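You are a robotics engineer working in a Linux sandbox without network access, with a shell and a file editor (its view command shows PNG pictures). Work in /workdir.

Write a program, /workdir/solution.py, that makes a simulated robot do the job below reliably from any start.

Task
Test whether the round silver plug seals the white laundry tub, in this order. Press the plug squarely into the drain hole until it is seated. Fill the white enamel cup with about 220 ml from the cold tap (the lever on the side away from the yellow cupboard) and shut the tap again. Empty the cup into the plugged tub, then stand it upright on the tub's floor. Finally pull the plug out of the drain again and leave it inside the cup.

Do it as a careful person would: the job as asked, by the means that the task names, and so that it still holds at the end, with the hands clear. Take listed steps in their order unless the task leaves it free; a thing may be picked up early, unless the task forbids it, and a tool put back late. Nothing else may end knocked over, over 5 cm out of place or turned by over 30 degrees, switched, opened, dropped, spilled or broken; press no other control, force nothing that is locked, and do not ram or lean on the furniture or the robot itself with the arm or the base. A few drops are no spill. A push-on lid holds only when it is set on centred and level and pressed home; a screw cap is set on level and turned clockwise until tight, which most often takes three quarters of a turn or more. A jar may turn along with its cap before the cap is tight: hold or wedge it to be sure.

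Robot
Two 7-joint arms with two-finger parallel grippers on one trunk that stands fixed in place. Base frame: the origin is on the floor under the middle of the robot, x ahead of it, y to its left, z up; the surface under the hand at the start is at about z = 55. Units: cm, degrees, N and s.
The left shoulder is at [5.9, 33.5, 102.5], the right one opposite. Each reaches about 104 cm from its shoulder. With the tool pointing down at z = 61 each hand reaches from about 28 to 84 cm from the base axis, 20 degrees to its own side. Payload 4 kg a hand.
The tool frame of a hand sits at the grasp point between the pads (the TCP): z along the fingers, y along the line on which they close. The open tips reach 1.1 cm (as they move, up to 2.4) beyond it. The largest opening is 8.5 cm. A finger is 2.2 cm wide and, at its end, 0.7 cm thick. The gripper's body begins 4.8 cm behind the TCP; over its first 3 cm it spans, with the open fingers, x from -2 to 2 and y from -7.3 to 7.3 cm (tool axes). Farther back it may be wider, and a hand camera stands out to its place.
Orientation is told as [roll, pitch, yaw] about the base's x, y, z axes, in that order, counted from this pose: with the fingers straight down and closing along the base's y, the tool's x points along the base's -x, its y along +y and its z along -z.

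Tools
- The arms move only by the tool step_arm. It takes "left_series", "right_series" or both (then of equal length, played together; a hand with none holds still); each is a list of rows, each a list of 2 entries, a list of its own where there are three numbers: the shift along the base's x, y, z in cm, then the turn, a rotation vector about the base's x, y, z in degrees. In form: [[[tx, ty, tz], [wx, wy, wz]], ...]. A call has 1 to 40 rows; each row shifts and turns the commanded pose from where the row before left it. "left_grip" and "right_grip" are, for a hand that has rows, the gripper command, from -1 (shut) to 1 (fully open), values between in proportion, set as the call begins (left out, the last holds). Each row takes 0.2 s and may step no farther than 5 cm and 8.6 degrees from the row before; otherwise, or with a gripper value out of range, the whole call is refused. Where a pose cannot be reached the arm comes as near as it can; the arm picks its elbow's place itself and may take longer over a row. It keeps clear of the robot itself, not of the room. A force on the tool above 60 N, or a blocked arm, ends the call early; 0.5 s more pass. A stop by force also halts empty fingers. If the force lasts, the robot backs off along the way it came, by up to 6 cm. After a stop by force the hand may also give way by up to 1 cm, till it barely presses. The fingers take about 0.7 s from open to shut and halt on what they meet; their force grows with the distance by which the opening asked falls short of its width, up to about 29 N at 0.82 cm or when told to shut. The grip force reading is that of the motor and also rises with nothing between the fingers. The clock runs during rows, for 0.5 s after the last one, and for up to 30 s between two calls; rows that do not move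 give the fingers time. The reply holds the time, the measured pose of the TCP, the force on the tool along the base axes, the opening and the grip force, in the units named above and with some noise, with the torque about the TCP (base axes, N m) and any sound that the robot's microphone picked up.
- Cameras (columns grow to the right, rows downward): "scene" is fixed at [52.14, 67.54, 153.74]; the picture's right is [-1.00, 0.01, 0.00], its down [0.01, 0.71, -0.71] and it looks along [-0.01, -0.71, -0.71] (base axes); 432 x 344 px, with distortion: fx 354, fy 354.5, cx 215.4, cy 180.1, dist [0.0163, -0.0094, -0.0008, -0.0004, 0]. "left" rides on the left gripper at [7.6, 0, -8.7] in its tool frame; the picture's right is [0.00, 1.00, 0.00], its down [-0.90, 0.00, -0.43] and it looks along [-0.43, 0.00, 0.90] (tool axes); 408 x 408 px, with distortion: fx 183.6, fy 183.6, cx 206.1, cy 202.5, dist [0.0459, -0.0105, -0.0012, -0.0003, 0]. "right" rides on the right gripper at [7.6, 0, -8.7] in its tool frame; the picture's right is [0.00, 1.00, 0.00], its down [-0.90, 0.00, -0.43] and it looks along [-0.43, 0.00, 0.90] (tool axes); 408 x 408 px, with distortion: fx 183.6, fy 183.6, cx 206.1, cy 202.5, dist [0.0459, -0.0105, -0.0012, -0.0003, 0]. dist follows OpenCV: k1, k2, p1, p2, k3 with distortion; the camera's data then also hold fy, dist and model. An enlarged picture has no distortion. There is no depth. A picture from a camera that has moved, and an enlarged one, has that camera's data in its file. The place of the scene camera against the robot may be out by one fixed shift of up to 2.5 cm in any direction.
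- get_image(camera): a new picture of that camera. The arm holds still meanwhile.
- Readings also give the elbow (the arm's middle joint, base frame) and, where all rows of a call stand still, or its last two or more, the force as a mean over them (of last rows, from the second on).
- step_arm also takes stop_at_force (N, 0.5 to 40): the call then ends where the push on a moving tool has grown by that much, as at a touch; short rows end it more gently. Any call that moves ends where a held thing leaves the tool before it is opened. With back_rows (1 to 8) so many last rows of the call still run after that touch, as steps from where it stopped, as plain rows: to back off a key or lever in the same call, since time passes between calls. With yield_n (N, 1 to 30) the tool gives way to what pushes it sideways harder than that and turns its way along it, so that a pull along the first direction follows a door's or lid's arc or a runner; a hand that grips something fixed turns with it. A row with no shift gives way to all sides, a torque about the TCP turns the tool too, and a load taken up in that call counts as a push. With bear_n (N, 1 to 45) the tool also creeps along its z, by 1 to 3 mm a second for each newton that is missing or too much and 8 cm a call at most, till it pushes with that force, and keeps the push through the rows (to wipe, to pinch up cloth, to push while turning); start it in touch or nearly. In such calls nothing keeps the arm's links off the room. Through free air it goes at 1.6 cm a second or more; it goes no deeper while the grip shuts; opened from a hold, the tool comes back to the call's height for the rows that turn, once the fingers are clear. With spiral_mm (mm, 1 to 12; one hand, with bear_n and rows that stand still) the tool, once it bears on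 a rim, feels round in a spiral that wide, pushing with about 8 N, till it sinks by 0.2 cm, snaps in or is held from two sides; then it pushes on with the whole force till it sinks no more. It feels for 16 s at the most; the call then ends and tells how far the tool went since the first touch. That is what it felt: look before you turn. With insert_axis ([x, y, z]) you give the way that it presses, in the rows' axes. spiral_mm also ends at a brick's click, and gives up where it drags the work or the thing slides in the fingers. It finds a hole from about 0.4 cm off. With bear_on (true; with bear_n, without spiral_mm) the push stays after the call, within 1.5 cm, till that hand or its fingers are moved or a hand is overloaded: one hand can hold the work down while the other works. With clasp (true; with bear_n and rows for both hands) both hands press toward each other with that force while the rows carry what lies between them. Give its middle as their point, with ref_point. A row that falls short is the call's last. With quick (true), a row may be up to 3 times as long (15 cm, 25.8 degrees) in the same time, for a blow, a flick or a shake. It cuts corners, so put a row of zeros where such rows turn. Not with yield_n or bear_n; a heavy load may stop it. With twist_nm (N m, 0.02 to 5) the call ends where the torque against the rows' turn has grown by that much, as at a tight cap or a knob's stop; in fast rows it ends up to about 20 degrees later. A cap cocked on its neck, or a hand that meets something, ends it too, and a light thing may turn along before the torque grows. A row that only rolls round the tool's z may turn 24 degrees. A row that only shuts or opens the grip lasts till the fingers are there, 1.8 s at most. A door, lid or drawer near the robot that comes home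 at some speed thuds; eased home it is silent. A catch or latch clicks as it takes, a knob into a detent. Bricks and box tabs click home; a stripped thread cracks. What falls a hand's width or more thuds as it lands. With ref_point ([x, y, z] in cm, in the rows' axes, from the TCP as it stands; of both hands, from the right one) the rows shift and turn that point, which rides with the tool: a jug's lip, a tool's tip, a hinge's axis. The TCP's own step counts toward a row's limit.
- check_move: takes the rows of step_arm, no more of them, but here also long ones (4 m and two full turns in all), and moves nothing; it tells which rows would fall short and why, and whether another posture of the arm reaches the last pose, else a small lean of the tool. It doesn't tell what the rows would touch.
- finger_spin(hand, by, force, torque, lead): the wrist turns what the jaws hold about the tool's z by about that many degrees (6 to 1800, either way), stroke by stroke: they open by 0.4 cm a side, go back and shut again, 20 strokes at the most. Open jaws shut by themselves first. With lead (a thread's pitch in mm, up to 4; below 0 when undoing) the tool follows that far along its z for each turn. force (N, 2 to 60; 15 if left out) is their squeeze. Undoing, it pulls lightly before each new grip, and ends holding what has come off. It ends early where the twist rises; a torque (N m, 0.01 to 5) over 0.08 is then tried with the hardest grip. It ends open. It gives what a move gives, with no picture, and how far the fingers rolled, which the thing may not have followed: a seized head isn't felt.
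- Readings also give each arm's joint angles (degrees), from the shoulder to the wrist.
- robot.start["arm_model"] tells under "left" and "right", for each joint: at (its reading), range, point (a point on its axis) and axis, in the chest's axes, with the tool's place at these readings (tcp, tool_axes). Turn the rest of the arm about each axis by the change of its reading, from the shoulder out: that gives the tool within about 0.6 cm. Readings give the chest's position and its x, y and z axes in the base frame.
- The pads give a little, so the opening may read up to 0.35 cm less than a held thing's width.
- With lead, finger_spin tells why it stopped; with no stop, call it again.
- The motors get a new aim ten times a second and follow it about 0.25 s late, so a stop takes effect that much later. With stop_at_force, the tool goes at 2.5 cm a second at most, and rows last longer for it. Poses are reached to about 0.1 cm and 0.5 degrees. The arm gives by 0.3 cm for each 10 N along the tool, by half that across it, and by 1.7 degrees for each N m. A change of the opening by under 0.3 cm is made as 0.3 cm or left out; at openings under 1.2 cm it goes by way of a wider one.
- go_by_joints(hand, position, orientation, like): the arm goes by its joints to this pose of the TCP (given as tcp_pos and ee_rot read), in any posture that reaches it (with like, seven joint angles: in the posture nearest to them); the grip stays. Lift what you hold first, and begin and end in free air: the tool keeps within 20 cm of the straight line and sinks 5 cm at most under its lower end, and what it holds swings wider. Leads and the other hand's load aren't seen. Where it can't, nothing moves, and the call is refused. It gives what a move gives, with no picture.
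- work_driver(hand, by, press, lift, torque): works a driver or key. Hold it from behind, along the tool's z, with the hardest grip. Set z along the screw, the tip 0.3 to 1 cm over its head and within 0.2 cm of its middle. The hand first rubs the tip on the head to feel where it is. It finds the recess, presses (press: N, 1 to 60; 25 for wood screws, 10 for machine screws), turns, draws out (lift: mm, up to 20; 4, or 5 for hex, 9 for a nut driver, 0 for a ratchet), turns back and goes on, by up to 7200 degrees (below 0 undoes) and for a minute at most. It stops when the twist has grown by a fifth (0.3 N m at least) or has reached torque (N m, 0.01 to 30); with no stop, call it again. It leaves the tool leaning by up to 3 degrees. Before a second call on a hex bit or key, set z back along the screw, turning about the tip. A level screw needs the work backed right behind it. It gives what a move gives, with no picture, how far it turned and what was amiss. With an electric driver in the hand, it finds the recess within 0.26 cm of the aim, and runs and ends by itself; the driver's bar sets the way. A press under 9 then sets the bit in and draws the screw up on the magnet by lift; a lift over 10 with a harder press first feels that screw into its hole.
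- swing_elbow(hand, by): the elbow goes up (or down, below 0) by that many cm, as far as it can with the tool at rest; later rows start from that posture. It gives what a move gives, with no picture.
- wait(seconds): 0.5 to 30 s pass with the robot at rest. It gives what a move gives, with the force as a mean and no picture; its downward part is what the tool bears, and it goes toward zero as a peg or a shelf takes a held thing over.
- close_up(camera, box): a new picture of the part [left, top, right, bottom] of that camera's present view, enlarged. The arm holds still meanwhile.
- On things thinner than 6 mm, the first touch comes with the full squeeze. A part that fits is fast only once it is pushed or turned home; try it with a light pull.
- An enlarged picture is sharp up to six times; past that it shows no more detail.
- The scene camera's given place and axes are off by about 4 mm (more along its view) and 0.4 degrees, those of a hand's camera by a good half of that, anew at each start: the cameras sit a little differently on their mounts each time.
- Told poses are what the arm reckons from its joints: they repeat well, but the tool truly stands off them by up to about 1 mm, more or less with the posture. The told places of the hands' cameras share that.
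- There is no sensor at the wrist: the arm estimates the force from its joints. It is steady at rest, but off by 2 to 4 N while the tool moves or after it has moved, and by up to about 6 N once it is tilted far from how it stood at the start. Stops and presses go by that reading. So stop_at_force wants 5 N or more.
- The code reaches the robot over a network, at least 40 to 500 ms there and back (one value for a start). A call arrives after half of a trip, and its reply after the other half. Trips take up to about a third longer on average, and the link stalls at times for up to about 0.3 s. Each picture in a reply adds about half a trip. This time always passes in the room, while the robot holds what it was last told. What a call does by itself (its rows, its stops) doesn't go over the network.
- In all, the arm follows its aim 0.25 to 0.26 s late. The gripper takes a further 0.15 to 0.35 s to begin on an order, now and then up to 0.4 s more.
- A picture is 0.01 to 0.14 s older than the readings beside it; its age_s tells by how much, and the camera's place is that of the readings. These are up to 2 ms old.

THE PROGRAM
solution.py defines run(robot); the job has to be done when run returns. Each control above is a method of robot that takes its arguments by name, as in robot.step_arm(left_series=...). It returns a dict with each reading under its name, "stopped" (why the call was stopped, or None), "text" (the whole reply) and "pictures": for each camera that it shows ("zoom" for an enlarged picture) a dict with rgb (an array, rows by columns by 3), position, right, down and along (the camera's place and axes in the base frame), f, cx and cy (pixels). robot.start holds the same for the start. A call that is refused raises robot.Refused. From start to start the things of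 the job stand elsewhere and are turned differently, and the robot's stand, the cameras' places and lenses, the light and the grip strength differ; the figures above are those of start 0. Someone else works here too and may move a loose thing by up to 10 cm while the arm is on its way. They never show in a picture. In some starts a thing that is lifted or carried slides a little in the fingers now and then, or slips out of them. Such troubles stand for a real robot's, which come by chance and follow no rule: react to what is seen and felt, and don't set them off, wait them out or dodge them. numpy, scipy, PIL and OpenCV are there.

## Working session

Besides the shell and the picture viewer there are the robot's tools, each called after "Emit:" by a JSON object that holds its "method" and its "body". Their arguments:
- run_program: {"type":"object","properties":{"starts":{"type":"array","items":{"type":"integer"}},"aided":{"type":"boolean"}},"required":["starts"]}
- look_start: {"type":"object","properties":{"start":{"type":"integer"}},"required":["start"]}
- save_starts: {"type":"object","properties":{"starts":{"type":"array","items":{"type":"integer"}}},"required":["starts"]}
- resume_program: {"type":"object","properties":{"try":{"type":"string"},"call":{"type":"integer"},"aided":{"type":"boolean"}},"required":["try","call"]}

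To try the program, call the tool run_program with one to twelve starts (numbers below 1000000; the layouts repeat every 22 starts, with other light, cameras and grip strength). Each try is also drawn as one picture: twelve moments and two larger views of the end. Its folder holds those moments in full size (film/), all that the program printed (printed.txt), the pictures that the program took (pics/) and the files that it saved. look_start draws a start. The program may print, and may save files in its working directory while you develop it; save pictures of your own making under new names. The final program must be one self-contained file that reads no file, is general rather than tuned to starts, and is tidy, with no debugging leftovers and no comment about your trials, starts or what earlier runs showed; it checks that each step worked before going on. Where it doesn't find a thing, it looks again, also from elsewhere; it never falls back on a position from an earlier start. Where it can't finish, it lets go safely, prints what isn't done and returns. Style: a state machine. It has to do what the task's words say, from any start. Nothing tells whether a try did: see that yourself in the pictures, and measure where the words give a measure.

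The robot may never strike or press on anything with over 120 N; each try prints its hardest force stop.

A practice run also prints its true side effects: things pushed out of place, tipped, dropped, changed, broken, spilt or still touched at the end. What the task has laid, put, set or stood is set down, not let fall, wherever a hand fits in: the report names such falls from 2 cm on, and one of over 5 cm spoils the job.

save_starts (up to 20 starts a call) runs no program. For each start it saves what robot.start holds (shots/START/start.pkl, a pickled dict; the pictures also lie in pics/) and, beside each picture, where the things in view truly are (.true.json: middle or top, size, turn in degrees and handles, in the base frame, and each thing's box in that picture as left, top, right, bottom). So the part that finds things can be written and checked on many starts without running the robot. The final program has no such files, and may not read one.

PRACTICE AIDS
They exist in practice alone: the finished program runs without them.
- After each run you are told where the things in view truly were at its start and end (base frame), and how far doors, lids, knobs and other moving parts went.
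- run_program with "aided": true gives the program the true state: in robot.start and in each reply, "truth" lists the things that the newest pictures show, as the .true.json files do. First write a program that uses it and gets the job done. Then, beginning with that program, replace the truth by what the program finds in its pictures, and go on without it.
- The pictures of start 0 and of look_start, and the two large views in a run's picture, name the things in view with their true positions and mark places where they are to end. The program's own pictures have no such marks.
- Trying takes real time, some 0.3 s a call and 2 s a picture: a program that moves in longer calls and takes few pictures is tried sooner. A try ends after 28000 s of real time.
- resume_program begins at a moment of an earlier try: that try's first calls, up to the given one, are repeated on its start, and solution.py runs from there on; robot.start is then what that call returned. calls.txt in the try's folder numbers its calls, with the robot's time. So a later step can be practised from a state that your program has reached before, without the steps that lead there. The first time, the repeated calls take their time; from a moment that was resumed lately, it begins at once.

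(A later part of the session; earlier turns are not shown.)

```bash
cd /workdir && cat src/d_see.py
```

```text
# ---------------------------------------------------------------- seeing

def dashes(corners, spacing):
    """An outline: short dashes (n, 2, 3) along the line through these corners."""
    corners = np.asarray(corners, float)
    length = np.r_[0, np.cumsum(np.linalg.norm(np.diff(corners, axis=0), axis=1))]
    at = np.arange(spacing / 2, length[-1], spacing)[:, None] + [0, 0.01]
    return np.stack([np.interp(at, length, corners[:, axis]) for axis in range(3)], -1)


def hoop(radius, height, count=30):
    """The outline of a level circle."""
    return radius * bearing(np.arange(count)[:, None] * 360.0 / count + [0, 0.5]) + height * UP


def oblong(front, back, half, height, spacing):
    corners = (back, -half), (back, half), (front, half), (front, -half), (back, -half)
    return dashes([(x, y, height) for x, y in corners], spacing)


class Round:
    """A round thing: its circles as (radius, height), and the least score at which it counts as seen."""

    def __init__(self, name, circles, least, navy=False):
        self.name, self.least, self.navy = name, least, navy
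        self.outline = np.array([hoop(*circle) for circle in circles])
        self.radius, self.height = np.max(circles, 0)

    def score(self, picture, feet, cm, near):
        """How well it shows, upright, at each of these places. A navy bead lies between its circles."""
        outlines = self.outline + feet[:, None, None, None]
        circles = picture.match(outlines, cm, near).mean(2)
        if self.navy:
            return (circles.mean(1) + picture.navy(outlines[..., 0, :].mean(1), cm, near).mean(1)) / 2
        return (2 * circles.mean(1) + circles.min(1)) / 3


class Fallen(Round):
    """A round thing that has tipped over and rests on an edge (radius, height) with its axis at `tilt`
    from upright. Its lie is (x, y, heading): the middle of its first circle, and where its top points."""

    def __init__(self, name, circles, least, edge, tilt, navy=False):
        super().__init__(name, circles, least, navy)
        self.circles, self.edge, self.tilt = np.array(circles), edge, tilt

    def frames(self, lies, tilt):
        """Its foot and its axes at each of these lies, with this tilt."""
        axes = turn(lies[..., 2:] * UP) @ turn(np.multiply.outer(tilt, [0, 1, 0]))
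        lowest = axes[..., 2:, ::2] @ self.edge
        return level(lies - self.circles[0, 1] * axes[..., 2]) + (FLOOR - lowest) * UP, axes

    def score(self, picture, lies, cm, near):
        """How well it shows at each of these lies; an end that faces away shows only its near half."""
        feet, axes = self.frames(lies, self.tilt)
        outlines = feet[:, None, None, None] + self.outline @ np.swapaxes(axes, 1, 2)[:, None, None]
        eye = np.einsum("ni,nij->nj", picture.position - feet, axes)[:, None, None]
        points, (radius, height) = self.outline[:, :, 0], self.circles.T[..., None]
        shown = (eye[..., 2] - height) * (height - 1) > 0
        shown = shown | ((level(eye) * points).sum(-1) > radius ** 2) | (not self.navy)
        found = picture.match(outlines, cm, near)
        if self.navy:
            found[:, 0] = (found[:, 0] + picture.navy(outlines[:, 0, :, 0], cm, near)) / 2
        return ((found * shown).sum(2) / (shown.sum(2) + 1)).mean(1)


FLANGE = Round("drain", [(FLANGE_R, 0.0)], 0.3)
OPEN_DRAIN = Round("drain", [(2.05, 0.08), (3.05, 0.0), (FLANGE_R, 0.0)], 0.48)
PLUG = Round("plug", [(PLUG_R, 0.3), (2.72, 0.62), (0.95, 2.3)], 0.24)
CUP = Round("cup", [(BEAD_R - 0.18, CUP_HEIGHT - 0.15), (BEAD_R + 0.09, CUP_HEIGHT - 0.05)], 0.35, navy=True)
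FALLEN_PLUG = Fallen("plug", [(3.35, 0.0), (PLUG_R, 0.25), (0.5, 0.6)], 0.37, (PLUG_R, 0.6), 139)
FALLEN_CUP = Fallen("cup", [(BEAD_R, CUP_HEIGHT - 0.1), (4.0, 0.15)], 0.45, (4.0, 0.15), 88, navy=True)
HANDLE_LINE = dashes([(4.7, 0, 7.2), (5.5, 0, 7.25), (6.4, 0, 6.8), (7.05, 0, 6.0), (7.1, 0, 5.1)], 0.15)
TUB_OUTLINE = np.vstack([oblong(-27.7, 32.0, 28.0, DECK, 6), oblong(-26.8, 20.2, 27.1, DECK, 6),
                         oblong(-25.2, 18.7, 25.7, FLOOR, 12), hoop(FLANGE_R, FLOOR, 12)])


class Picture:
    """A picture with its camera placed in a frame."""

    def __init__(self, data, frame):
        self.data, self.rgb = data, data["rgb"].astype(np.float32)
        self.position = frame.from_base(np.array(data["position"], float))
        self.axes = np.array([data["right"], data["down"], data["along"]], float) @ frame.axes
        self.light = cv2.GaussianBlur(np.sqrt(self.rgb.mean(2) + 5), (0, 0), 0.9)
        self.edges, self.smeared = self.thin_edges(), {}

    def thin_edges(self):
        """The edges, without those of soft shadows, as complex numbers of twice their angle."""
        gx, gy = (np.int16(100 * cv2.Sobel(self.light, cv2.CV_32F, *order)) for order in ((1, 0), (0, 1)))
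        slope = np.hypot(gx, gy)
        grain = np.median(slope) + 8
        thin = cv2.Canny(gx, gy, 2 * grain, 3.5 * grain, L2gradient=True) > 0
        sharp = slope > 1.25 * np.minimum(cv2.GaussianBlur(slope, (0, 0), 2.5), 12 * grain)
        return (thin & sharp) * np.exp(2j * np.arctan2(gy, gx))

    def pixels(self, points):
        seen = (points - self.position) @ self.axes.T
        depth = np.maximum(seen[..., 2], 1e-3)
        x, y = np.clip(seen[..., 0] / depth, -1.8, 1.8), np.clip(seen[..., 1] / depth, -1.8, 1.8)
        if "dist" in self.data:
            k1, k2, p1, p2, k3 = self.data["dist"]
            square = x * x + y * y
            scale = 1 + square * (k1 + square * (k2 + square * k3))
            x, y = (x * scale + 2 * p1 * x * y + p2 * (square + 2 * x * x),
                    y * scale + p1 * (square + 2 * y * y) + 2 * p2 * x * y)
        lens = self.data
        return np.stack([lens["f"] * x + lens["cx"], lens.get("fy", lens["f"]) * y + lens["cy"]], -1)

    def sample(self, image, points):
        """Values of a one-channel image of this picture where these points show."""
        pixels = self.pixels(points)
        return ndimage.map_coordinates(image, [pixels[..., 1], pixels[..., 0]], order=1)

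    def size(self, cm, near):
        """The size in pixels, at least about one, of a length at the point `near`."""
        return max(0.8, round(4 * cm * self.data["f"] / np.linalg.norm(near - self.position)) / 4)

    def match(self, outlines, cm, near):
        """For each dash of these outlines: up to 1 where an edge runs along it, within about `cm`."""
        blur = self.size(cm, near)
        if ("edges", blur) not in self.smeared:
            field = ndimage.gaussian_filter(self.edges, blur) * blur * 2.5
            self.smeared["edges", blur] = field / np.maximum(np.abs(field), 1)
        pixels = self.pixels(outlines)
        way = (pixels[..., 1, :] - pixels[..., 0, :]) @ [1, 1j]
        found = ndimage.map_coordinates(self.smeared["edges", blur], [pixels[..., 0, 1], pixels[..., 0, 0]], order=1)
        return -(found * way.conj() / (way + 1e-12)).real

    def navy(self, points, cm, near):
        """For each point: about 1 where it lies within `cm` of a thin navy line."""
        blur = self.size(cm, near)
        if ("navy", blur) not in self.smeared:
            green, blue = (cv2.GaussianBlur(self.rgb[..., k], (0, 0), 0.7) + 15 for k in (1, 2))
            tint = np.log(blue / green)
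            line = np.clip((tint - np.median(tint) - 0.02) / 0.08, 0, 1)
            gain = np.hypot(1, 2.5 * blur / self.size(0.3, near))
            self.smeared["navy", blur] = gain * cv2.GaussianBlur(line, (0, 0), blur)
        return np.minimum(self.sample(self.smeared["navy", blur], points), 1.5)


def search(score, middle, reach, step, finest, count):
    """The values round `middle` at which `score(values, cm)` peaks, with their scores, the best
    first: a grid with this step for each value, then finer and finer grids round its peaks."""
    def grid(reach, step):
        ticks = [np.arange(-round(r / s), round(r / s) + 1) * s for r, s in zip(reach, step)]
        return np.stack(np.meshgrid(*ticks, indexing="ij"), -1)

    step = np.array(step, float)
    values = middle + grid(reach, step)
    flat = values.reshape(-1, len(step))
    scores = [score(part, max(0.6 * step[0], finest)) for part in np.array_split(flat, len(flat) // 2000 + 1)]
    scores = np.concatenate(scores).reshape(values.shape[:-1])
    peaks = np.flatnonzero(scores >= ndimage.maximum_filter(scores, 3))
    found = []
    for best in flat[peaks[np.argsort(-scores.flat[peaks])[:count]]]:
        for size in 0.6 ** np.arange(1, 3 + np.log(finest / step[0]) / np.log(0.6)):
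            tried = best + grid(step * size, step * size).reshape(-1, len(step))
            best = tried[score(tried, max(0.6 * size * step[0], finest)).argmax()]
        found.append((best, score(best[None], finest)[0]))
    return sorted(found, key=lambda pair: -pair[1])


def spun(points, angles):
    """Points (m, k, 3) turned about z by each of these angles."""
    return np.einsum("nij,mkj->nmki", turn(angles[:, None] * UP), points)


def tub_in(pictures, middle, reach, step):
    """The tub's x, y and angle in the pictures' frame, and its score."""
    def score(values, cm):
        outlines = spun(TUB_OUTLINE, values[:, 2]) + level(values)[:, None, None]
        return sum(picture.match(outlines, cm, level(middle) + DECK * UP).mean(1) for picture in pictures)

    return search(score, middle, reach, (step, step, 2 * step), 0.25, 12)[0]


def standing(picture, thing, guess, reach):
    """Places within `reach` (x, y) of the guess where an upright thing may stand, with their scores."""
    def score(values, cm):
        return thing.score(picture, np.insert(values, 2, guess[2], 1), cm, guess)

    step = 0.2 if max(reach) < 4 else 0.4
    found = search(score, guess[:2], reach, (step, step), 0.04, 8)
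    return [(np.append(place, guess[2]), quality) for place, quality in found]


def spot(picture, thing, guess, reach=2.5):
    """The foot of an upright thing near the guess, or None. An open drain is not taken for the plug."""
    foot, quality = standing(picture, thing, guess, (reach, reach))[0]
    if quality < thing.least:
        return None
    if thing is PLUG and apart(foot, DRAIN) < 3 and spot(picture, OPEN_DRAIN, DRAIN, 1.0) is not None:
        return None
    return foot


def lying(picture, thing, guess, reach):
    """Lies within `reach` (x, y, heading) of the guess that a fallen thing may have, with their scores.
    The rings of the drain are not taken for it."""
    def score(lies, cm):
        return thing.score(picture, lies, cm, level(guess) + FLOOR * UP) * (np.hypot(*lies.T[:2]) > 2.5)

    step = 0.3 if reach[0] < 4 else 0.8
    return search(score, guess, reach, (step, step, 18 * step), 0.05, 12)


def held_plug_in(picture, foot):
    """The foot of the held plug: it is expected at `foot`, but may have slid in the fingers."""
    def score(slides, cm):
        unlikely = np.linalg.norm(slides / [10, 10, 12], axis=1) + 0.3 * np.maximum(slides[:, 2], 0)
        return PLUG.score(picture, foot + slides, cm, foot) - unlikely

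    slide, quality = search(score, -0.6 * UP, (1.2, 1.2, 1.2), (0.2, 0.2, 0.3), 0.05, 6)[0]
    return foot + slide if quality > 0.6 * PLUG.least else foot


def handle_in(picture, foot):
    """Which way the handle of the upright cup points, and by how much that beats any other way.
    The handle is a white strip with an edge along both sides."""
    angles = np.arange(0.0, 360.0, 1.5)
    left, middle, right = (spun(HANDLE_LINE + [0, y, 0], angles) + foot for y in (0.63, 0, -0.63))
    rays = middle[:, :, 0] - picture.position
    at_rim = picture.position + rays * (foot[2] + CUP_HEIGHT - picture.position[2]) / rays[..., 2:]
    shown = np.linalg.norm(level(at_rim - foot), axis=-1) > BEAD_R + 0.3
    light = picture.sample(picture.light, middle[:, :, 0])
    weight = shown * np.clip((light / np.median(light) - 0.8) / 0.17, 0, 1) / (shown.sum(1, keepdims=True) + 4)
    sides = np.array([(np.maximum(picture.match(side, 0.12, foot), 0) * weight).sum(1) for side in (left, right)])
    scores = sides.min(0) + 0.3 * sides.max(0)
    best = angles[scores.argmax()]
    return best, scores.max() - scores[np.abs(wrapped(angles - best)) > 25].max()


def water_volume(picture, foot):
    """The ml in the upright cup, from the height of the water's blue-green edge on the far inner wall."""
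    far = np.degrees(np.arctan2(*(foot - picture.position)[1::-1]))
    heights = np.arange(-0.3, CUP_HEIGHT - CUP_BOTTOM - 0.5, 0.05)
    wall = foot + BORE_R * bearing(far + np.arange(-50, 51, 2.0)) + (CUP_BOTTOM + heights)[:, None, None] * UP
    red, green, blue = np.moveaxis(picture.rgb + 3, -1, 0)
    tint = np.median(picture.sample(np.log((green + blue) / (2 * red)), wall), 1)
    step = np.convolve(tint, np.r_[-np.ones(6), 0, np.ones(6)] / 6, "valid")
    if step.max() < 0.03:
        return 0.0
    return max(0.0, np.pi * BORE_R ** 2 * heights[6 + step.argmax()])
```

```bash
cd /workdir && sed -n 1,300p src/e_job.py
```

```text
# ---------------------------------------------------------------- the job

GUARD = 10              # N at which a hand stops on its way in to a thing
ATTEMPTS = 7            # setbacks that one state may have
KNOB_GRIP, DISC_GRIP, CUP_GRIP = (1.6, 2.4), (6.0, 7.2), (0.55, 1.5)    # openings of fingers that hold well
# Views: the ranges of the distance and of the slant from straight down, and the spread that has to show.
LEVEL_VIEW, DRAIN_VIEW, RIM_VIEW = ((26, 60), (30, 46), 4.5), ((28, 50), (0, 25), 4.5), ((28, 50), (0, 10), 4.5)
# Where things may stand: the middle, the reach in x and y, and the view.
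FLOOR_AREA = np.array([-3.0, 0.0, FLOOR]), (19, 22), ((48, 60), (0, 14), 12)
DECK_AREAS = [(np.array([26.0, y, DECK]), (6, 14), ((28, 42), (10, 35), 10)) for y in (14, -14)]
AFTER_SETBACK = {"empty_cup": "check_plug"}
STEPS = [("plug the drain", ("find_tub", "survey", "place_plug", "press_plug")),
         ("fill the cup", ("place_cup", "fill_cup")),
         ("empty the cup into the plugged tub and stand it up", ("check_plug", "empty_cup", "check_cup")),
         ("leave the plug in the cup", ("stow_plug",)),
         ("draw the hands back", ("clear_hands",))]


def around(foot, radius, height):
    return foot + np.vstack([ring(radius, 12), ring(radius, 12) + height * UP])


def distinct(found, count):
    """The best places that are not one and the same, out of those found."""
    places = []
    for place, _ in found:
        if all(apart(place, better) > 2.5 for better in places):
            places.append(place)
    return places[:count]


class Hold:
    """A thing in a hand, and the key poses that the hand has gone through since the grasp."""

    def __init__(self, body, hand, thing, opening, narrowest, grasp):
        self.body, self.hand, self.thing, self.opening, self.narrowest = body, hand, thing, opening, narrowest
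        self.trail, self.offset = [grasp], np.zeros(3)

    @property
    def foot(self):
        return self.body.tcp(self.hand) + self.body.axes(self.hand) @ self.offset

    @foot.setter
    def foot(self, foot):
        self.offset = (foot - self.body.tcp(self.hand)) @ self.body.axes(self.hand)


class Job:
    """The state machine: each state is a method that does one step, checks it and names the next."""

    def __init__(self, robot):
        self.body = Body(robot)
        self.rng = self.body.rng
        self.overview = robot.start["pictures"]
        self.plug = self.cup = None         # where their feet stand, while that is known
        self.handle = 0.0                   # which way the cup's handle points
        self.plug_hint = DECK_AREAS[0][0]   # where the search for the plug begins
        self.viewpoints = deque(maxlen=2)
        self.pours = 0                      # how often the cup has been tipped since it was filled
        self.hold = None
        self.reaching = None                # a hand whose fingers are among the things

    # ---- looking

    def plug_balls(self):
        return [] if self.plug is None else [plug_shape(self.plug), balls(self.plug + np.outer([1.7, 3], UP), 1.2)]

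    def cup_balls(self):
        return [] if self.cup is None else [cup_shape(self.cup, self.handle)]

    def things(self):
        return self.plug_balls() + self.cup_balls()

    def room(self, things=()):
        return Room(self.body.frame, things)

    def take_view(self, target, view, hiding=()):
        """Takes a hand's camera to a new place from which it sees the target; gives that hand."""
        body = self.body
        hand = body.engage(view_options(self.rng, self.room(hiding), target, *view, self.viewpoints), self.things())[0]
        self.viewpoints.append(body.tcp(hand) + body.axes(hand) @ CAMERA)
        return hand

    def close_look(self, hand, thing, guess):
        return self.body.picture(hand, around(guess, thing.radius + 3.5, thing.height))

    def see(self, hand, thing, guess):
        return spot(self.close_look(hand, thing, guess), thing, guess)

    def look_over(self, area, thing):
        """Takes a picture of an area from a new place; gives the hand and the picture."""
        middle, reach, view = area
        hand = self.take_view(middle, view)
        wide, long = np.add(reach, 5)
        corners = middle + [(x, y, z) for x in (-wide, wide) for y in (-long, long) for z in (0, thing.height)]
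        return hand, self.body.picture(hand, corners)

    def seek(self, thing, area):
        """Looks over an area, then closely at what is most like the thing."""
        hand, picture = self.look_over(area, thing)
        for guess in distinct(standing(picture, thing, *area[:2]), 3):
            picture = self.close_look(hand, thing, guess)
            foot = spot(picture, thing, guess)
            if foot is not None:
                return foot, picture
        return None, None

    def see_fallen(self, hand, thing, guess):
        """The lie of a fallen thing near the guess, and its score."""
        picture = self.body.picture(hand, around(thing.frames(guess, thing.tilt)[0], thing.height + 6, 0))
        return lying(picture, thing, guess, (1.8, 1.8, 27))[0]

    def seek_fallen(self, thing):
        hand, picture = self.look_over(FLOOR_AREA, thing)
        guesses = distinct(lying(picture, thing, level(FLOOR_AREA[0]), (*FLOOR_AREA[1], 180)), 4)
        lie, quality = max((self.see_fallen(hand, thing, guess) for guess in guesses), key=lambda found: found[1])
        if quality < thing.least:
            raise Setback(f"the {thing.name} is not to be seen")
        return lie

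    def find_cup(self):
        best = 0.0
        for _ in range(4):
            foot, picture = self.seek(CUP, FLOOR_AREA)
            if foot is not None:
                self.cup, (handle, margin) = foot, handle_in(picture, foot)
                if margin > best:
                    self.handle, best = handle, margin
                if best > 0.25:
                    return
        if self.cup is None:
            self.pick_up(FALLEN_CUP, cup_righting, CUP_GRIP)

    def find_plug(self):
        decks = sorted(DECK_AREAS, key=lambda area: apart(area[0], self.plug_hint))
        areas = [FLOOR_AREA, *decks] if self.plug_hint[0] < BASIN[1] else [*decks, FLOOR_AREA]
        for area in areas[:1] + areas:
            self.plug = self.seek(PLUG, area)[0]
            if self.plug is not None:
                return
        on_rim = self.seek(PLUG, (self.cup + CUP_HEIGHT * UP, (5, 5), RIM_VIEW))[0]
        if on_rim is not None and apart(on_rim, self.cup) > 2.3:
            self.plug = on_rim
        else:
            self.pick_up(FALLEN_PLUG, plug_righting, DISC_GRIP)

    def locate(self):
        if self.cup is None:
            self.find_cup()
        if self.plug is None:
            self.find_plug()
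        self.plug_hint = self.plug

    def plug_aim(self, picture):
        """Finds the plug on the way in; gives the shift from where it was believed to be."""
        believed, self.plug = self.plug, spot(picture, PLUG, self.plug)
        if self.plug is None or apart(self.plug, believed) > 1.3:
            raise Setback("the plug is not where it was")
        return self.plug - believed

    def cup_aim(self, hand):
        believed, self.cup = self.cup, self.see(hand, CUP, self.cup)
        if self.cup is None or apart(self.cup, believed) > 1.3:
            self.cup = None
            raise Setback("the cup is not where it was")
        return self.cup - believed

    def plug_offset(self, hand):
        """How far the plug lies off the middle of the drain, both seen in one picture."""
        picture = self.close_look(hand, FLANGE, DRAIN)
        self.plug = spot(picture, PLUG, DRAIN)
        return np.inf if self.plug is None else apart(self.plug, self.drain_in(picture))

    @staticmethod
    def drain_in(picture):
        drain = spot(picture, FLANGE, DRAIN, 1.0)
        return DRAIN if drain is None else drain

    def gauge(self, hand):
        """The ml in the cup, seen from this hand."""
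        picture = self.body.picture(hand, around(self.cup, 6.0, CUP_HEIGHT))
        self.cup = spot(picture, CUP, self.cup, 1.5)
        if self.cup is None:
            raise Setback("the cup is not where it was")
        return water_volume(picture, self.cup)

    def see_held_plug(self):
        """Finds how the plug sits in the fingers now; gives the picture."""
        hold = self.hold
        picture = self.body.picture(hold.hand, around(hold.foot - 2 * UP, PLUG_R + 2.5, PLUG_HEIGHT + 2))
        hold.foot = held_plug_in(picture, hold.foot)
        return picture

    # ---- handling

    def take(self, hand, keys, thing, foot, widths):
        """Goes in through these keys, the last being the grasp, and shuts the fingers on the thing."""
        body = self.body
        self.reaching, opening = hand, body.width(hand)
        body.follow(hand, keys, cm=0.5, stop_at_force=GUARD)
        body.grip(hand, 0)
        if not widths[0] < body.width(hand) < widths[1]:
            body.grip(hand, opening)
            raise Setback(f"the fingers missed the {thing.name}")
        self.hold = Hold(body, hand, thing, opening, widths[0] - 0.05, keys[-1])
        self.hold.foot = foot

    def take_plug(self, hand, grasp):
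        foot, self.plug = self.plug, None
        self.take(hand, [backed(grasp, 5), grasp], PLUG, foot, KNOB_GRIP)

    def take_cup(self, hand, keys):
        foot, self.cup = self.cup, None
        self.take(hand, keys, CUP, foot, CUP_GRIP)

    def carry(self, keys, **pace):
        hold = self.hold
        for key in np.atleast_2d(keys):
            self.body.follow(hold.hand, [hold.trail[-1], key], **pace)
            hold.trail.append(key)
            if self.body.width(hold.hand) < hold.narrowest:
                raise Setback(f"the {hold.thing.name} has slid toward the finger tips")

    def lower(self, depth):
        """Lowers the held thing by `depth` at most; gives how far it went till it touched, or infinity."""
        body, hand = self.body, self.hold.hand
        top = body.tcp(hand)[2]
        return top - body.tcp(hand)[2] if body.nudge(hand, -depth * UP, cm=0.3, stop_at_force=6) else np.inf

    def land(self, goal, early):
        """Takes the held thing over the goal and lowers it till it touches, `early` cm too soon at most."""
        hold = self.hold
        self.carry(shifted(hold.trail[-1], level(goal - hold.foot)), cm=1.0)
        gap = hold.foot[2] - goal[2]
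        if not gap - early < self.lower(gap + 2.0) < np.inf:
            raise Setback(f"the {hold.thing.name} did not touch down where it should")

    def let_go(self, opening=None):
        hold, self.hold = self.hold, None
        if hold.thing is PLUG:
            self.plug_hint = hold.foot
        self.body.grip(hold.hand, opening or hold.opening)

    def leave(self, keys):
        """Lets go and leaves through these keys, the first being where the hand was expected to be."""
        body, hand = self.body, self.hold.hand
        self.let_go()
        body.nudge(hand, 0.4 * UP)
        body.follow(hand, shifted(keys, body.tcp(hand) - keys[0, :3]), cm=1.2)
        self.reaching = None

    def move_plug(self, goals, leans, clearance=CLEARANCE):
        body = self.body
        options = plug_options(self.rng, self.room(self.cup_balls()), self.plug, goals, leans, clearance)
        hand, keys = body.engage(options, self.cup_balls(), self.plug_balls())
        goal = landing(self.plug, keys[1], keys[7])
        plugging = apart(goal, DRAIN) < 0.1
        picture = self.close_look(hand, PLUG, self.plug)
        keys[1:4, :3] += self.plug_aim(picture)
        if plugging and apart(self.plug, DRAIN) < 1.5:
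            goal = self.drain_in(picture)
        self.take_plug(hand, keys[1])
        self.carry(keys[2:4], cm=0.7)
        self.carry(keys[4:7])
        self.see_held_plug()
        self.land(goal, 1.8)
        if plugging:
            body.press(hand, 15)
        self.leave(keys[7:])
        self.plug = self.see(hand, PLUG, goal)

    def free_plug(self):
        """Draws the plug out from beside the tap, with as much room for the fingers as can be had."""
        goals = scatter(self.rng, [25, 14, DECK], [27, 20, DECK]) * [1, np.sign(self.plug[1]), 1]
        for clearance in np.arange(CLEARANCE, -0.3, -0.15):
            with suppress(NoWay):
                return self.move_plug(goals, (30, 85), clearance)
        raise NoWay("there is no room for the fingers at the plug")

    def move_cup(self, goals, dislike=0):
        options = carry_options(self.rng, self.cup, self.handle, goals, dislike)
        hand, keys = self.body.engage(options, self.plug_balls(), self.cup_balls())
        goal = landing(self.cup, keys[2], keys[6])
        keys[1:4, :3] += self.cup_aim(hand)
        self.take_cup(hand, keys[1:3])
        self.carry(keys[3:6], cm=1.2)
        self.land(goal, 3.5)
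        self.handle += keys[6, 3] - keys[2, 3]
        self.leave(keys[6:])
        self.cup = self.see(hand, CUP, goal)

    def pick_up(self, thing, righting, widths):
        """Stands a fallen thing up or, where it lies too badly for that, lays it down within better reach."""
        body, lie = self.body, self.seek_fallen(thing)
        for upright in (True, False):
            options = righting(self.rng, lie, upright)
            with suppress(NoWay):
                hand, keys = body.engage(options, self.things(), [options.load])
```

```bash
cd /workdir && sed -n 301,600p src/e_job.py
```

```text
                break
        else:
            raise Setback(f"the fallen {thing.name} is out of reach")
        seen, quality = self.see_fallen(hand, thing, lie)
        if quality < thing.least:
            seen = lie
        if apart(seen, lie) > 1.3:
            raise Setback(f"the fallen {thing.name} is not where it was")
        keys[1:4] = moved_round(keys[1:4], level(lie), level(seen), np.full(3, seen[2] - lie[2]))
        self.take(hand, keys[1:3], thing, thing.frames(seen, thing.tilt)[0], widths)
        self.carry(keys[3:5], cm=1.2)
        if self.lower(RIGHTING_LIFT + 2) == np.inf:
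            raise Setback(f"the {thing.name} did not touch down")
        self.leave(keys[5:])
        raise Setback(f"the {thing.name} had fallen over")

    def cup_places(self):
        shoulders = [arm.points[1] for arm in self.body.arms.values()]
        return standing_room(self.rng, min(shoulders, key=lambda shoulder: apart(shoulder, DRAIN)))

    # ---- the tap

    def swing_lever(self, hand, angle):
        """Turns the gripped lever about its pivot, toward the front where the angle is positive."""
        count = int(abs(angle) / 2.5) + 1
        rotvec = np.array([0, -angle / count, 0])
        path = [turn(rotvec * k) @ (self.body.tcp(hand) - LEVER_PIVOT) for k in range(count + 1)]
        self.body.step(hand, np.diff(path, axis=0), np.tile(rotvec, (count, 1)))

    def grip_lever(self, hand):
        """Shuts the fingers on the lever and moves over till it lies midway between them."""
        body = self.body
        body.grip(hand, 0)
        for _ in range(3):
            push = body.force(hand) @ body.axes(hand)[:, 1]
            if abs(push) < 8:
                break
            play = max(body.width(hand) - 1.5, 0)
            body.nudge(hand, body.axes(hand)[:, 1] * (0.015 * push + np.sign(push) * play / 2))
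        if not 1.0 < body.width(hand) < 2.0:
            raise Setback("the fingers missed the cold lever")

    def draw_water(self, hand, watcher, volume):
        """Runs a thin stream till the cup is nearly full enough, and shuts the tap."""
        body = self.body
        opened, since, pause, rate = LEVER_ANGLE, body.clock(), 7.0 if volume < 100 else 2.0, 3.0
        try:
            self.swing_lever(hand, opened)
            while volume + 2.2 * rate < WANTED_ML:
                body.wait(pause)
                before, volume = volume, self.gauge(watcher)
                span, since = body.clock() - since, body.clock()
                rate += ((volume - before) / span - rate) * min(span / 6, 1)
                change = 0.7 if rate < 1.5 else -0.7 if rate > 5.5 else 0
                if opened + change > 13:
                    raise Setback("no water arrives in the cup")
                if change:
                    opened += change
                    self.swing_lever(hand, change)
                pause = np.clip((WANTED_ML - volume) / max(rate, 3) * 0.6 - 1.5, 0.5, 8)
        finally:
            self.swing_lever(hand, -opened)
            body.bear(hand, [1, 0, 0], 20)

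    def settled_volume(self, hand, watcher):
        """The ml in the cup once its level stands still."""
        for _ in range(3):
            volume = self.gauge(watcher)
            self.body.wait(4)
            if self.gauge(watcher) < volume + 4:
                return volume
            self.body.bear(hand, [1, 0, 0], 25)
        raise Setback("the tap keeps running")

    # ---- the states

    def find_tub(self):
        body = self.body
        pictures = [Picture(data, Frame()) for data in self.overview.values()]
        place, quality = tub_in(pictures, np.array([58.0, 0.0, 0.0]), (33, 60, 120), 3)
        if quality > 0.4:
            body.set_frame(Frame(*place))
            return "survey"
        body.set_frame(Frame())
        for hand, side in zip(HANDS, (1, -1)):
            shifts, turns = np.tile([-0.2, -0.1 * side, 0.2], (10, 1)), np.tile([0, 0, -3 * side], (10, 1))
            body.step(hand, shifts, turns, stop_at_force=GUARD)
        self.overview = {name: body.call("get_image", camera=name)["pictures"][name] for name in ("scene", *HANDS)}
        raise Setback("the tub is not to be seen")

    def survey(self):
        """Fixes the tub's frame by a look from above."""
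        body = self.body
        hand = self.take_view(FLOOR_AREA[0], FLOOR_AREA[2])
        pictures = [body.picture(hand, points) for points in (TUB_OUTLINE[:, 0], around(FLOOR_AREA[0], 32, 0))]
        pictures += [Picture(self.overview[camera], body.frame) for camera in HANDS]
        place, quality = tub_in(pictures, np.zeros(3), (2.5, 2.5, 5), 0.5)
        drain = self.see(hand, FLANGE, level(place) + FLOOR * UP)
        if quality < 0.5:
            raise Setback("the tub does not look as expected")
        origin = body.frame.to_base(place if drain is None else drain)
        body.set_frame(Frame(origin[0], origin[1], body.frame.angle + place[2]))
        return "place_plug"

    def place_plug(self):
        self.locate()
        if apart(self.plug, DRAIN) < 0.8:
            return "press_plug"
        if apart(self.cup, DRAIN) < 8.9 or apart(self.cup + 6 * bearing(self.handle), DRAIN) < 6.2:
            self.move_cup(*self.cup_places())
            return "place_plug"
        try:
            self.move_plug(DRAIN, (0, 52))
        except NoWay:
            if self.plug[2] > RIM:
                self.free_plug()
            else:
                self.move_cup(*self.cup_places())
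        return "place_plug"

    def press_plug(self):
        body = self.body
        self.locate()
        hand, keys = body.engage(press_options(self.rng, self.plug), self.cup_balls(), self.plug_balls())
        believed = self.plug
        if self.plug_offset(hand) > 0.5:
            if self.plug is not None and apart(self.plug, DRAIN) < 0.8:
                self.move_plug(DRAIN, (0, 30))
            return "place_plug"
        keys[1, :3] += self.plug - believed
        self.reaching, self.plug = hand, None
        body.follow(hand, shifted(keys[1], 1.2 * UP), cm=0.5, stop_at_force=GUARD)
        touched = body.nudge(hand, -2.2 * UP, cm=0.3, stop_at_force=6)
        if not touched or abs(body.tcp(hand)[2] - keys[1, 2]) > 0.6:
            raise Setback("the knob of the plug was not felt at its height", "place_plug")
        pressed = body.press(hand, 33)
        body.nudge(hand, 2 * UP)
        body.follow(hand, keys[0])
        self.reaching = None
        if self.plug_offset(hand) > 0.6 or not pressed:
            raise Setback("the plug is not seated", "place_plug")
        return "place_cup"

    def place_cup(self):
        self.locate()
        if apart(self.cup, FILL_SPOT) < 1.0:
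            return "fill_cup"
        self.move_cup(FILL_SPOT)
        return "place_cup"

    def fill_cup(self):
        body = self.body
        self.locate()
        if apart(self.cup, FILL_SPOT) > 1.7:
            return "place_cup"
        hand, keys = body.engage(lever_options(self.rng), self.things(), water=True)
        arm = body.arms[hand]
        gripping = arm.reach(body.posture(hand)[None], keys[1, :3], attitude(keys[1]), 10)[0]
        needed = np.vstack([arm.body(posture, LEVER_OPENING) for posture in (body.posture(hand), gripping)])
        options = view_options(self.rng, self.room([needed]), self.cup + CUP_HEIGHT * UP, *LEVEL_VIEW)
        watcher = body.engage(options, self.things(), busy=(hand, needed), water=True)[0]
        try:
            body.follow(hand, keys[1], cm=0.5, stop_at_force=GUARD)
            self.grip_lever(hand)
            while (volume := self.settled_volume(hand, watcher)) < WANTED_ML - 15:
                self.draw_water(hand, watcher, volume)
        finally:
            body.grip(hand, LEVER_OPENING)
            body.follow(hand, keys[0], cm=1.0)
        print(f"The cup holds about {volume:.0f} ml.")
        self.pours = 0
        return "check_plug"

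    def check_plug(self):
        """The plug has to sit in the drain both before and after the pouring."""
        self.locate()
        if not any(self.plug_offset(self.take_view(DRAIN, DRAIN_VIEW, self.cup_balls())) < 0.8 for _ in range(2)):
            raise Setback("the plug has not stayed in the drain", "place_plug")
        return "check_cup" if self.pours else "empty_cup"

    def empty_cup(self):
        body = self.body
        self.locate()
        options = pour_options(self.rng, self.cup, self.handle, *self.cup_places())
        hand, keys = body.engage(options, self.plug_balls(), self.cup_balls())
        goal = landing(self.cup, keys[2], keys[8])
        keys[1:4, :3] += self.cup_aim(hand)
        self.take_cup(hand, keys[1:3])
        self.carry(keys[3:5], cm=1.0, degrees=4.0)
        self.carry(keys[5], degrees=3.0)
        body.wait(2)
        self.pours += 1
        self.carry(keys[6:8])
        self.land(goal, 4.0)
        self.handle += keys[8, 3] - keys[2, 3]
        self.leave(keys[8:])
        self.cup = self.see(hand, CUP, goal)
        return "check_plug"

    def check_cup(self):
        self.locate()
        left = self.gauge(self.take_view(self.cup + CUP_HEIGHT * UP, LEVEL_VIEW))
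        if left > 20 and self.pours < 3:
            return "empty_cup"
        if left > 20:
            print(f"Not done: about {left:.0f} ml seem to stay in the cup.")
        return "stow_plug"

    def stow_plug(self):
        body = self.body
        self.locate()
        if apart(self.plug, self.cup) < 1.2:
            return "clear_hands"
        try:
            options = stow_options(self.rng, self.room(self.cup_balls()), self.plug, self.cup)
            hand, keys = body.engage(options, self.cup_balls(), self.plug_balls())
        except NoWay:
            self.move_cup(*self.cup_places())
            return "stow_plug"
        keys[1:3, :3] += self.plug_aim(self.close_look(hand, PLUG, self.plug))
        self.take_plug(hand, keys[1])
        self.carry(keys[2:4], cm=1.2)
        self.cup = spot(self.see_held_plug(), CUP, self.cup)
        if self.cup is None:
            raise Setback("the cup is not where it was")
        self.land(self.cup + CUP_BOTTOM * UP, 3.5)
        self.let_go(3.0)
        body.nudge(hand, 12 * UP)
        self.reaching = None
        picture = self.close_look(hand, CUP, self.cup)
        self.cup = spot(picture, CUP, self.cup)
        self.plug = None if self.cup is None else spot(picture, PLUG, self.cup + CUP_BOTTOM * UP, 0.8)
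        return "stow_plug"

    def clear_hands(self):
        for hand in HANDS:
            self.body.park(hand, self.things())
        return "done"

    def recover(self, setback):
        """Puts back what a hand still holds, and takes that hand out from among the things."""
        body, hold = self.body, self.hold
        if isinstance(setback, NoWay):
            self.plug = None
        try:
            if hold and body.width(hold.hand) > 0.15 and len(hold.trail) > 1:
                body.follow(hold.hand, hold.trail[:0:-1], cm=1.2)
                self.lower(hold.trail[1][2] - hold.trail[0][2] + 1)
        finally:
            if hold:
                self.let_go()
            hand, self.reaching = self.reaching, None
            if hand:
                body.withdraw(hand)


def run(robot):
    job, state, visits, setbacks = Job(robot), "find_tub", Counter(), Counter()
    while state != "done" and setbacks[state] < ATTEMPTS and visits[state] < 3 * ATTEMPTS:
        visits[state] += 1
        try:
            state = getattr(job, state)()
        except Setback as setback:
            print(f"Setback in {state}: {setback}.")
            setbacks[state] += 1
            state = setback.state or AFTER_SETBACK.get(state, state)
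            with suppress(Setback):
                job.recover(setback)
    if state == "done":
        print("Done: the plug lies in the cup, which stands upright in the tub.")
        return
    if state != "find_tub":
        with suppress(Setback):
            job.clear_hands()
    first = next(number for number, (_, states) in enumerate(STEPS) if state in states)
    print("Not done: " + "; ".join(step for step, _ in STEPS[first:]) + ".")
```

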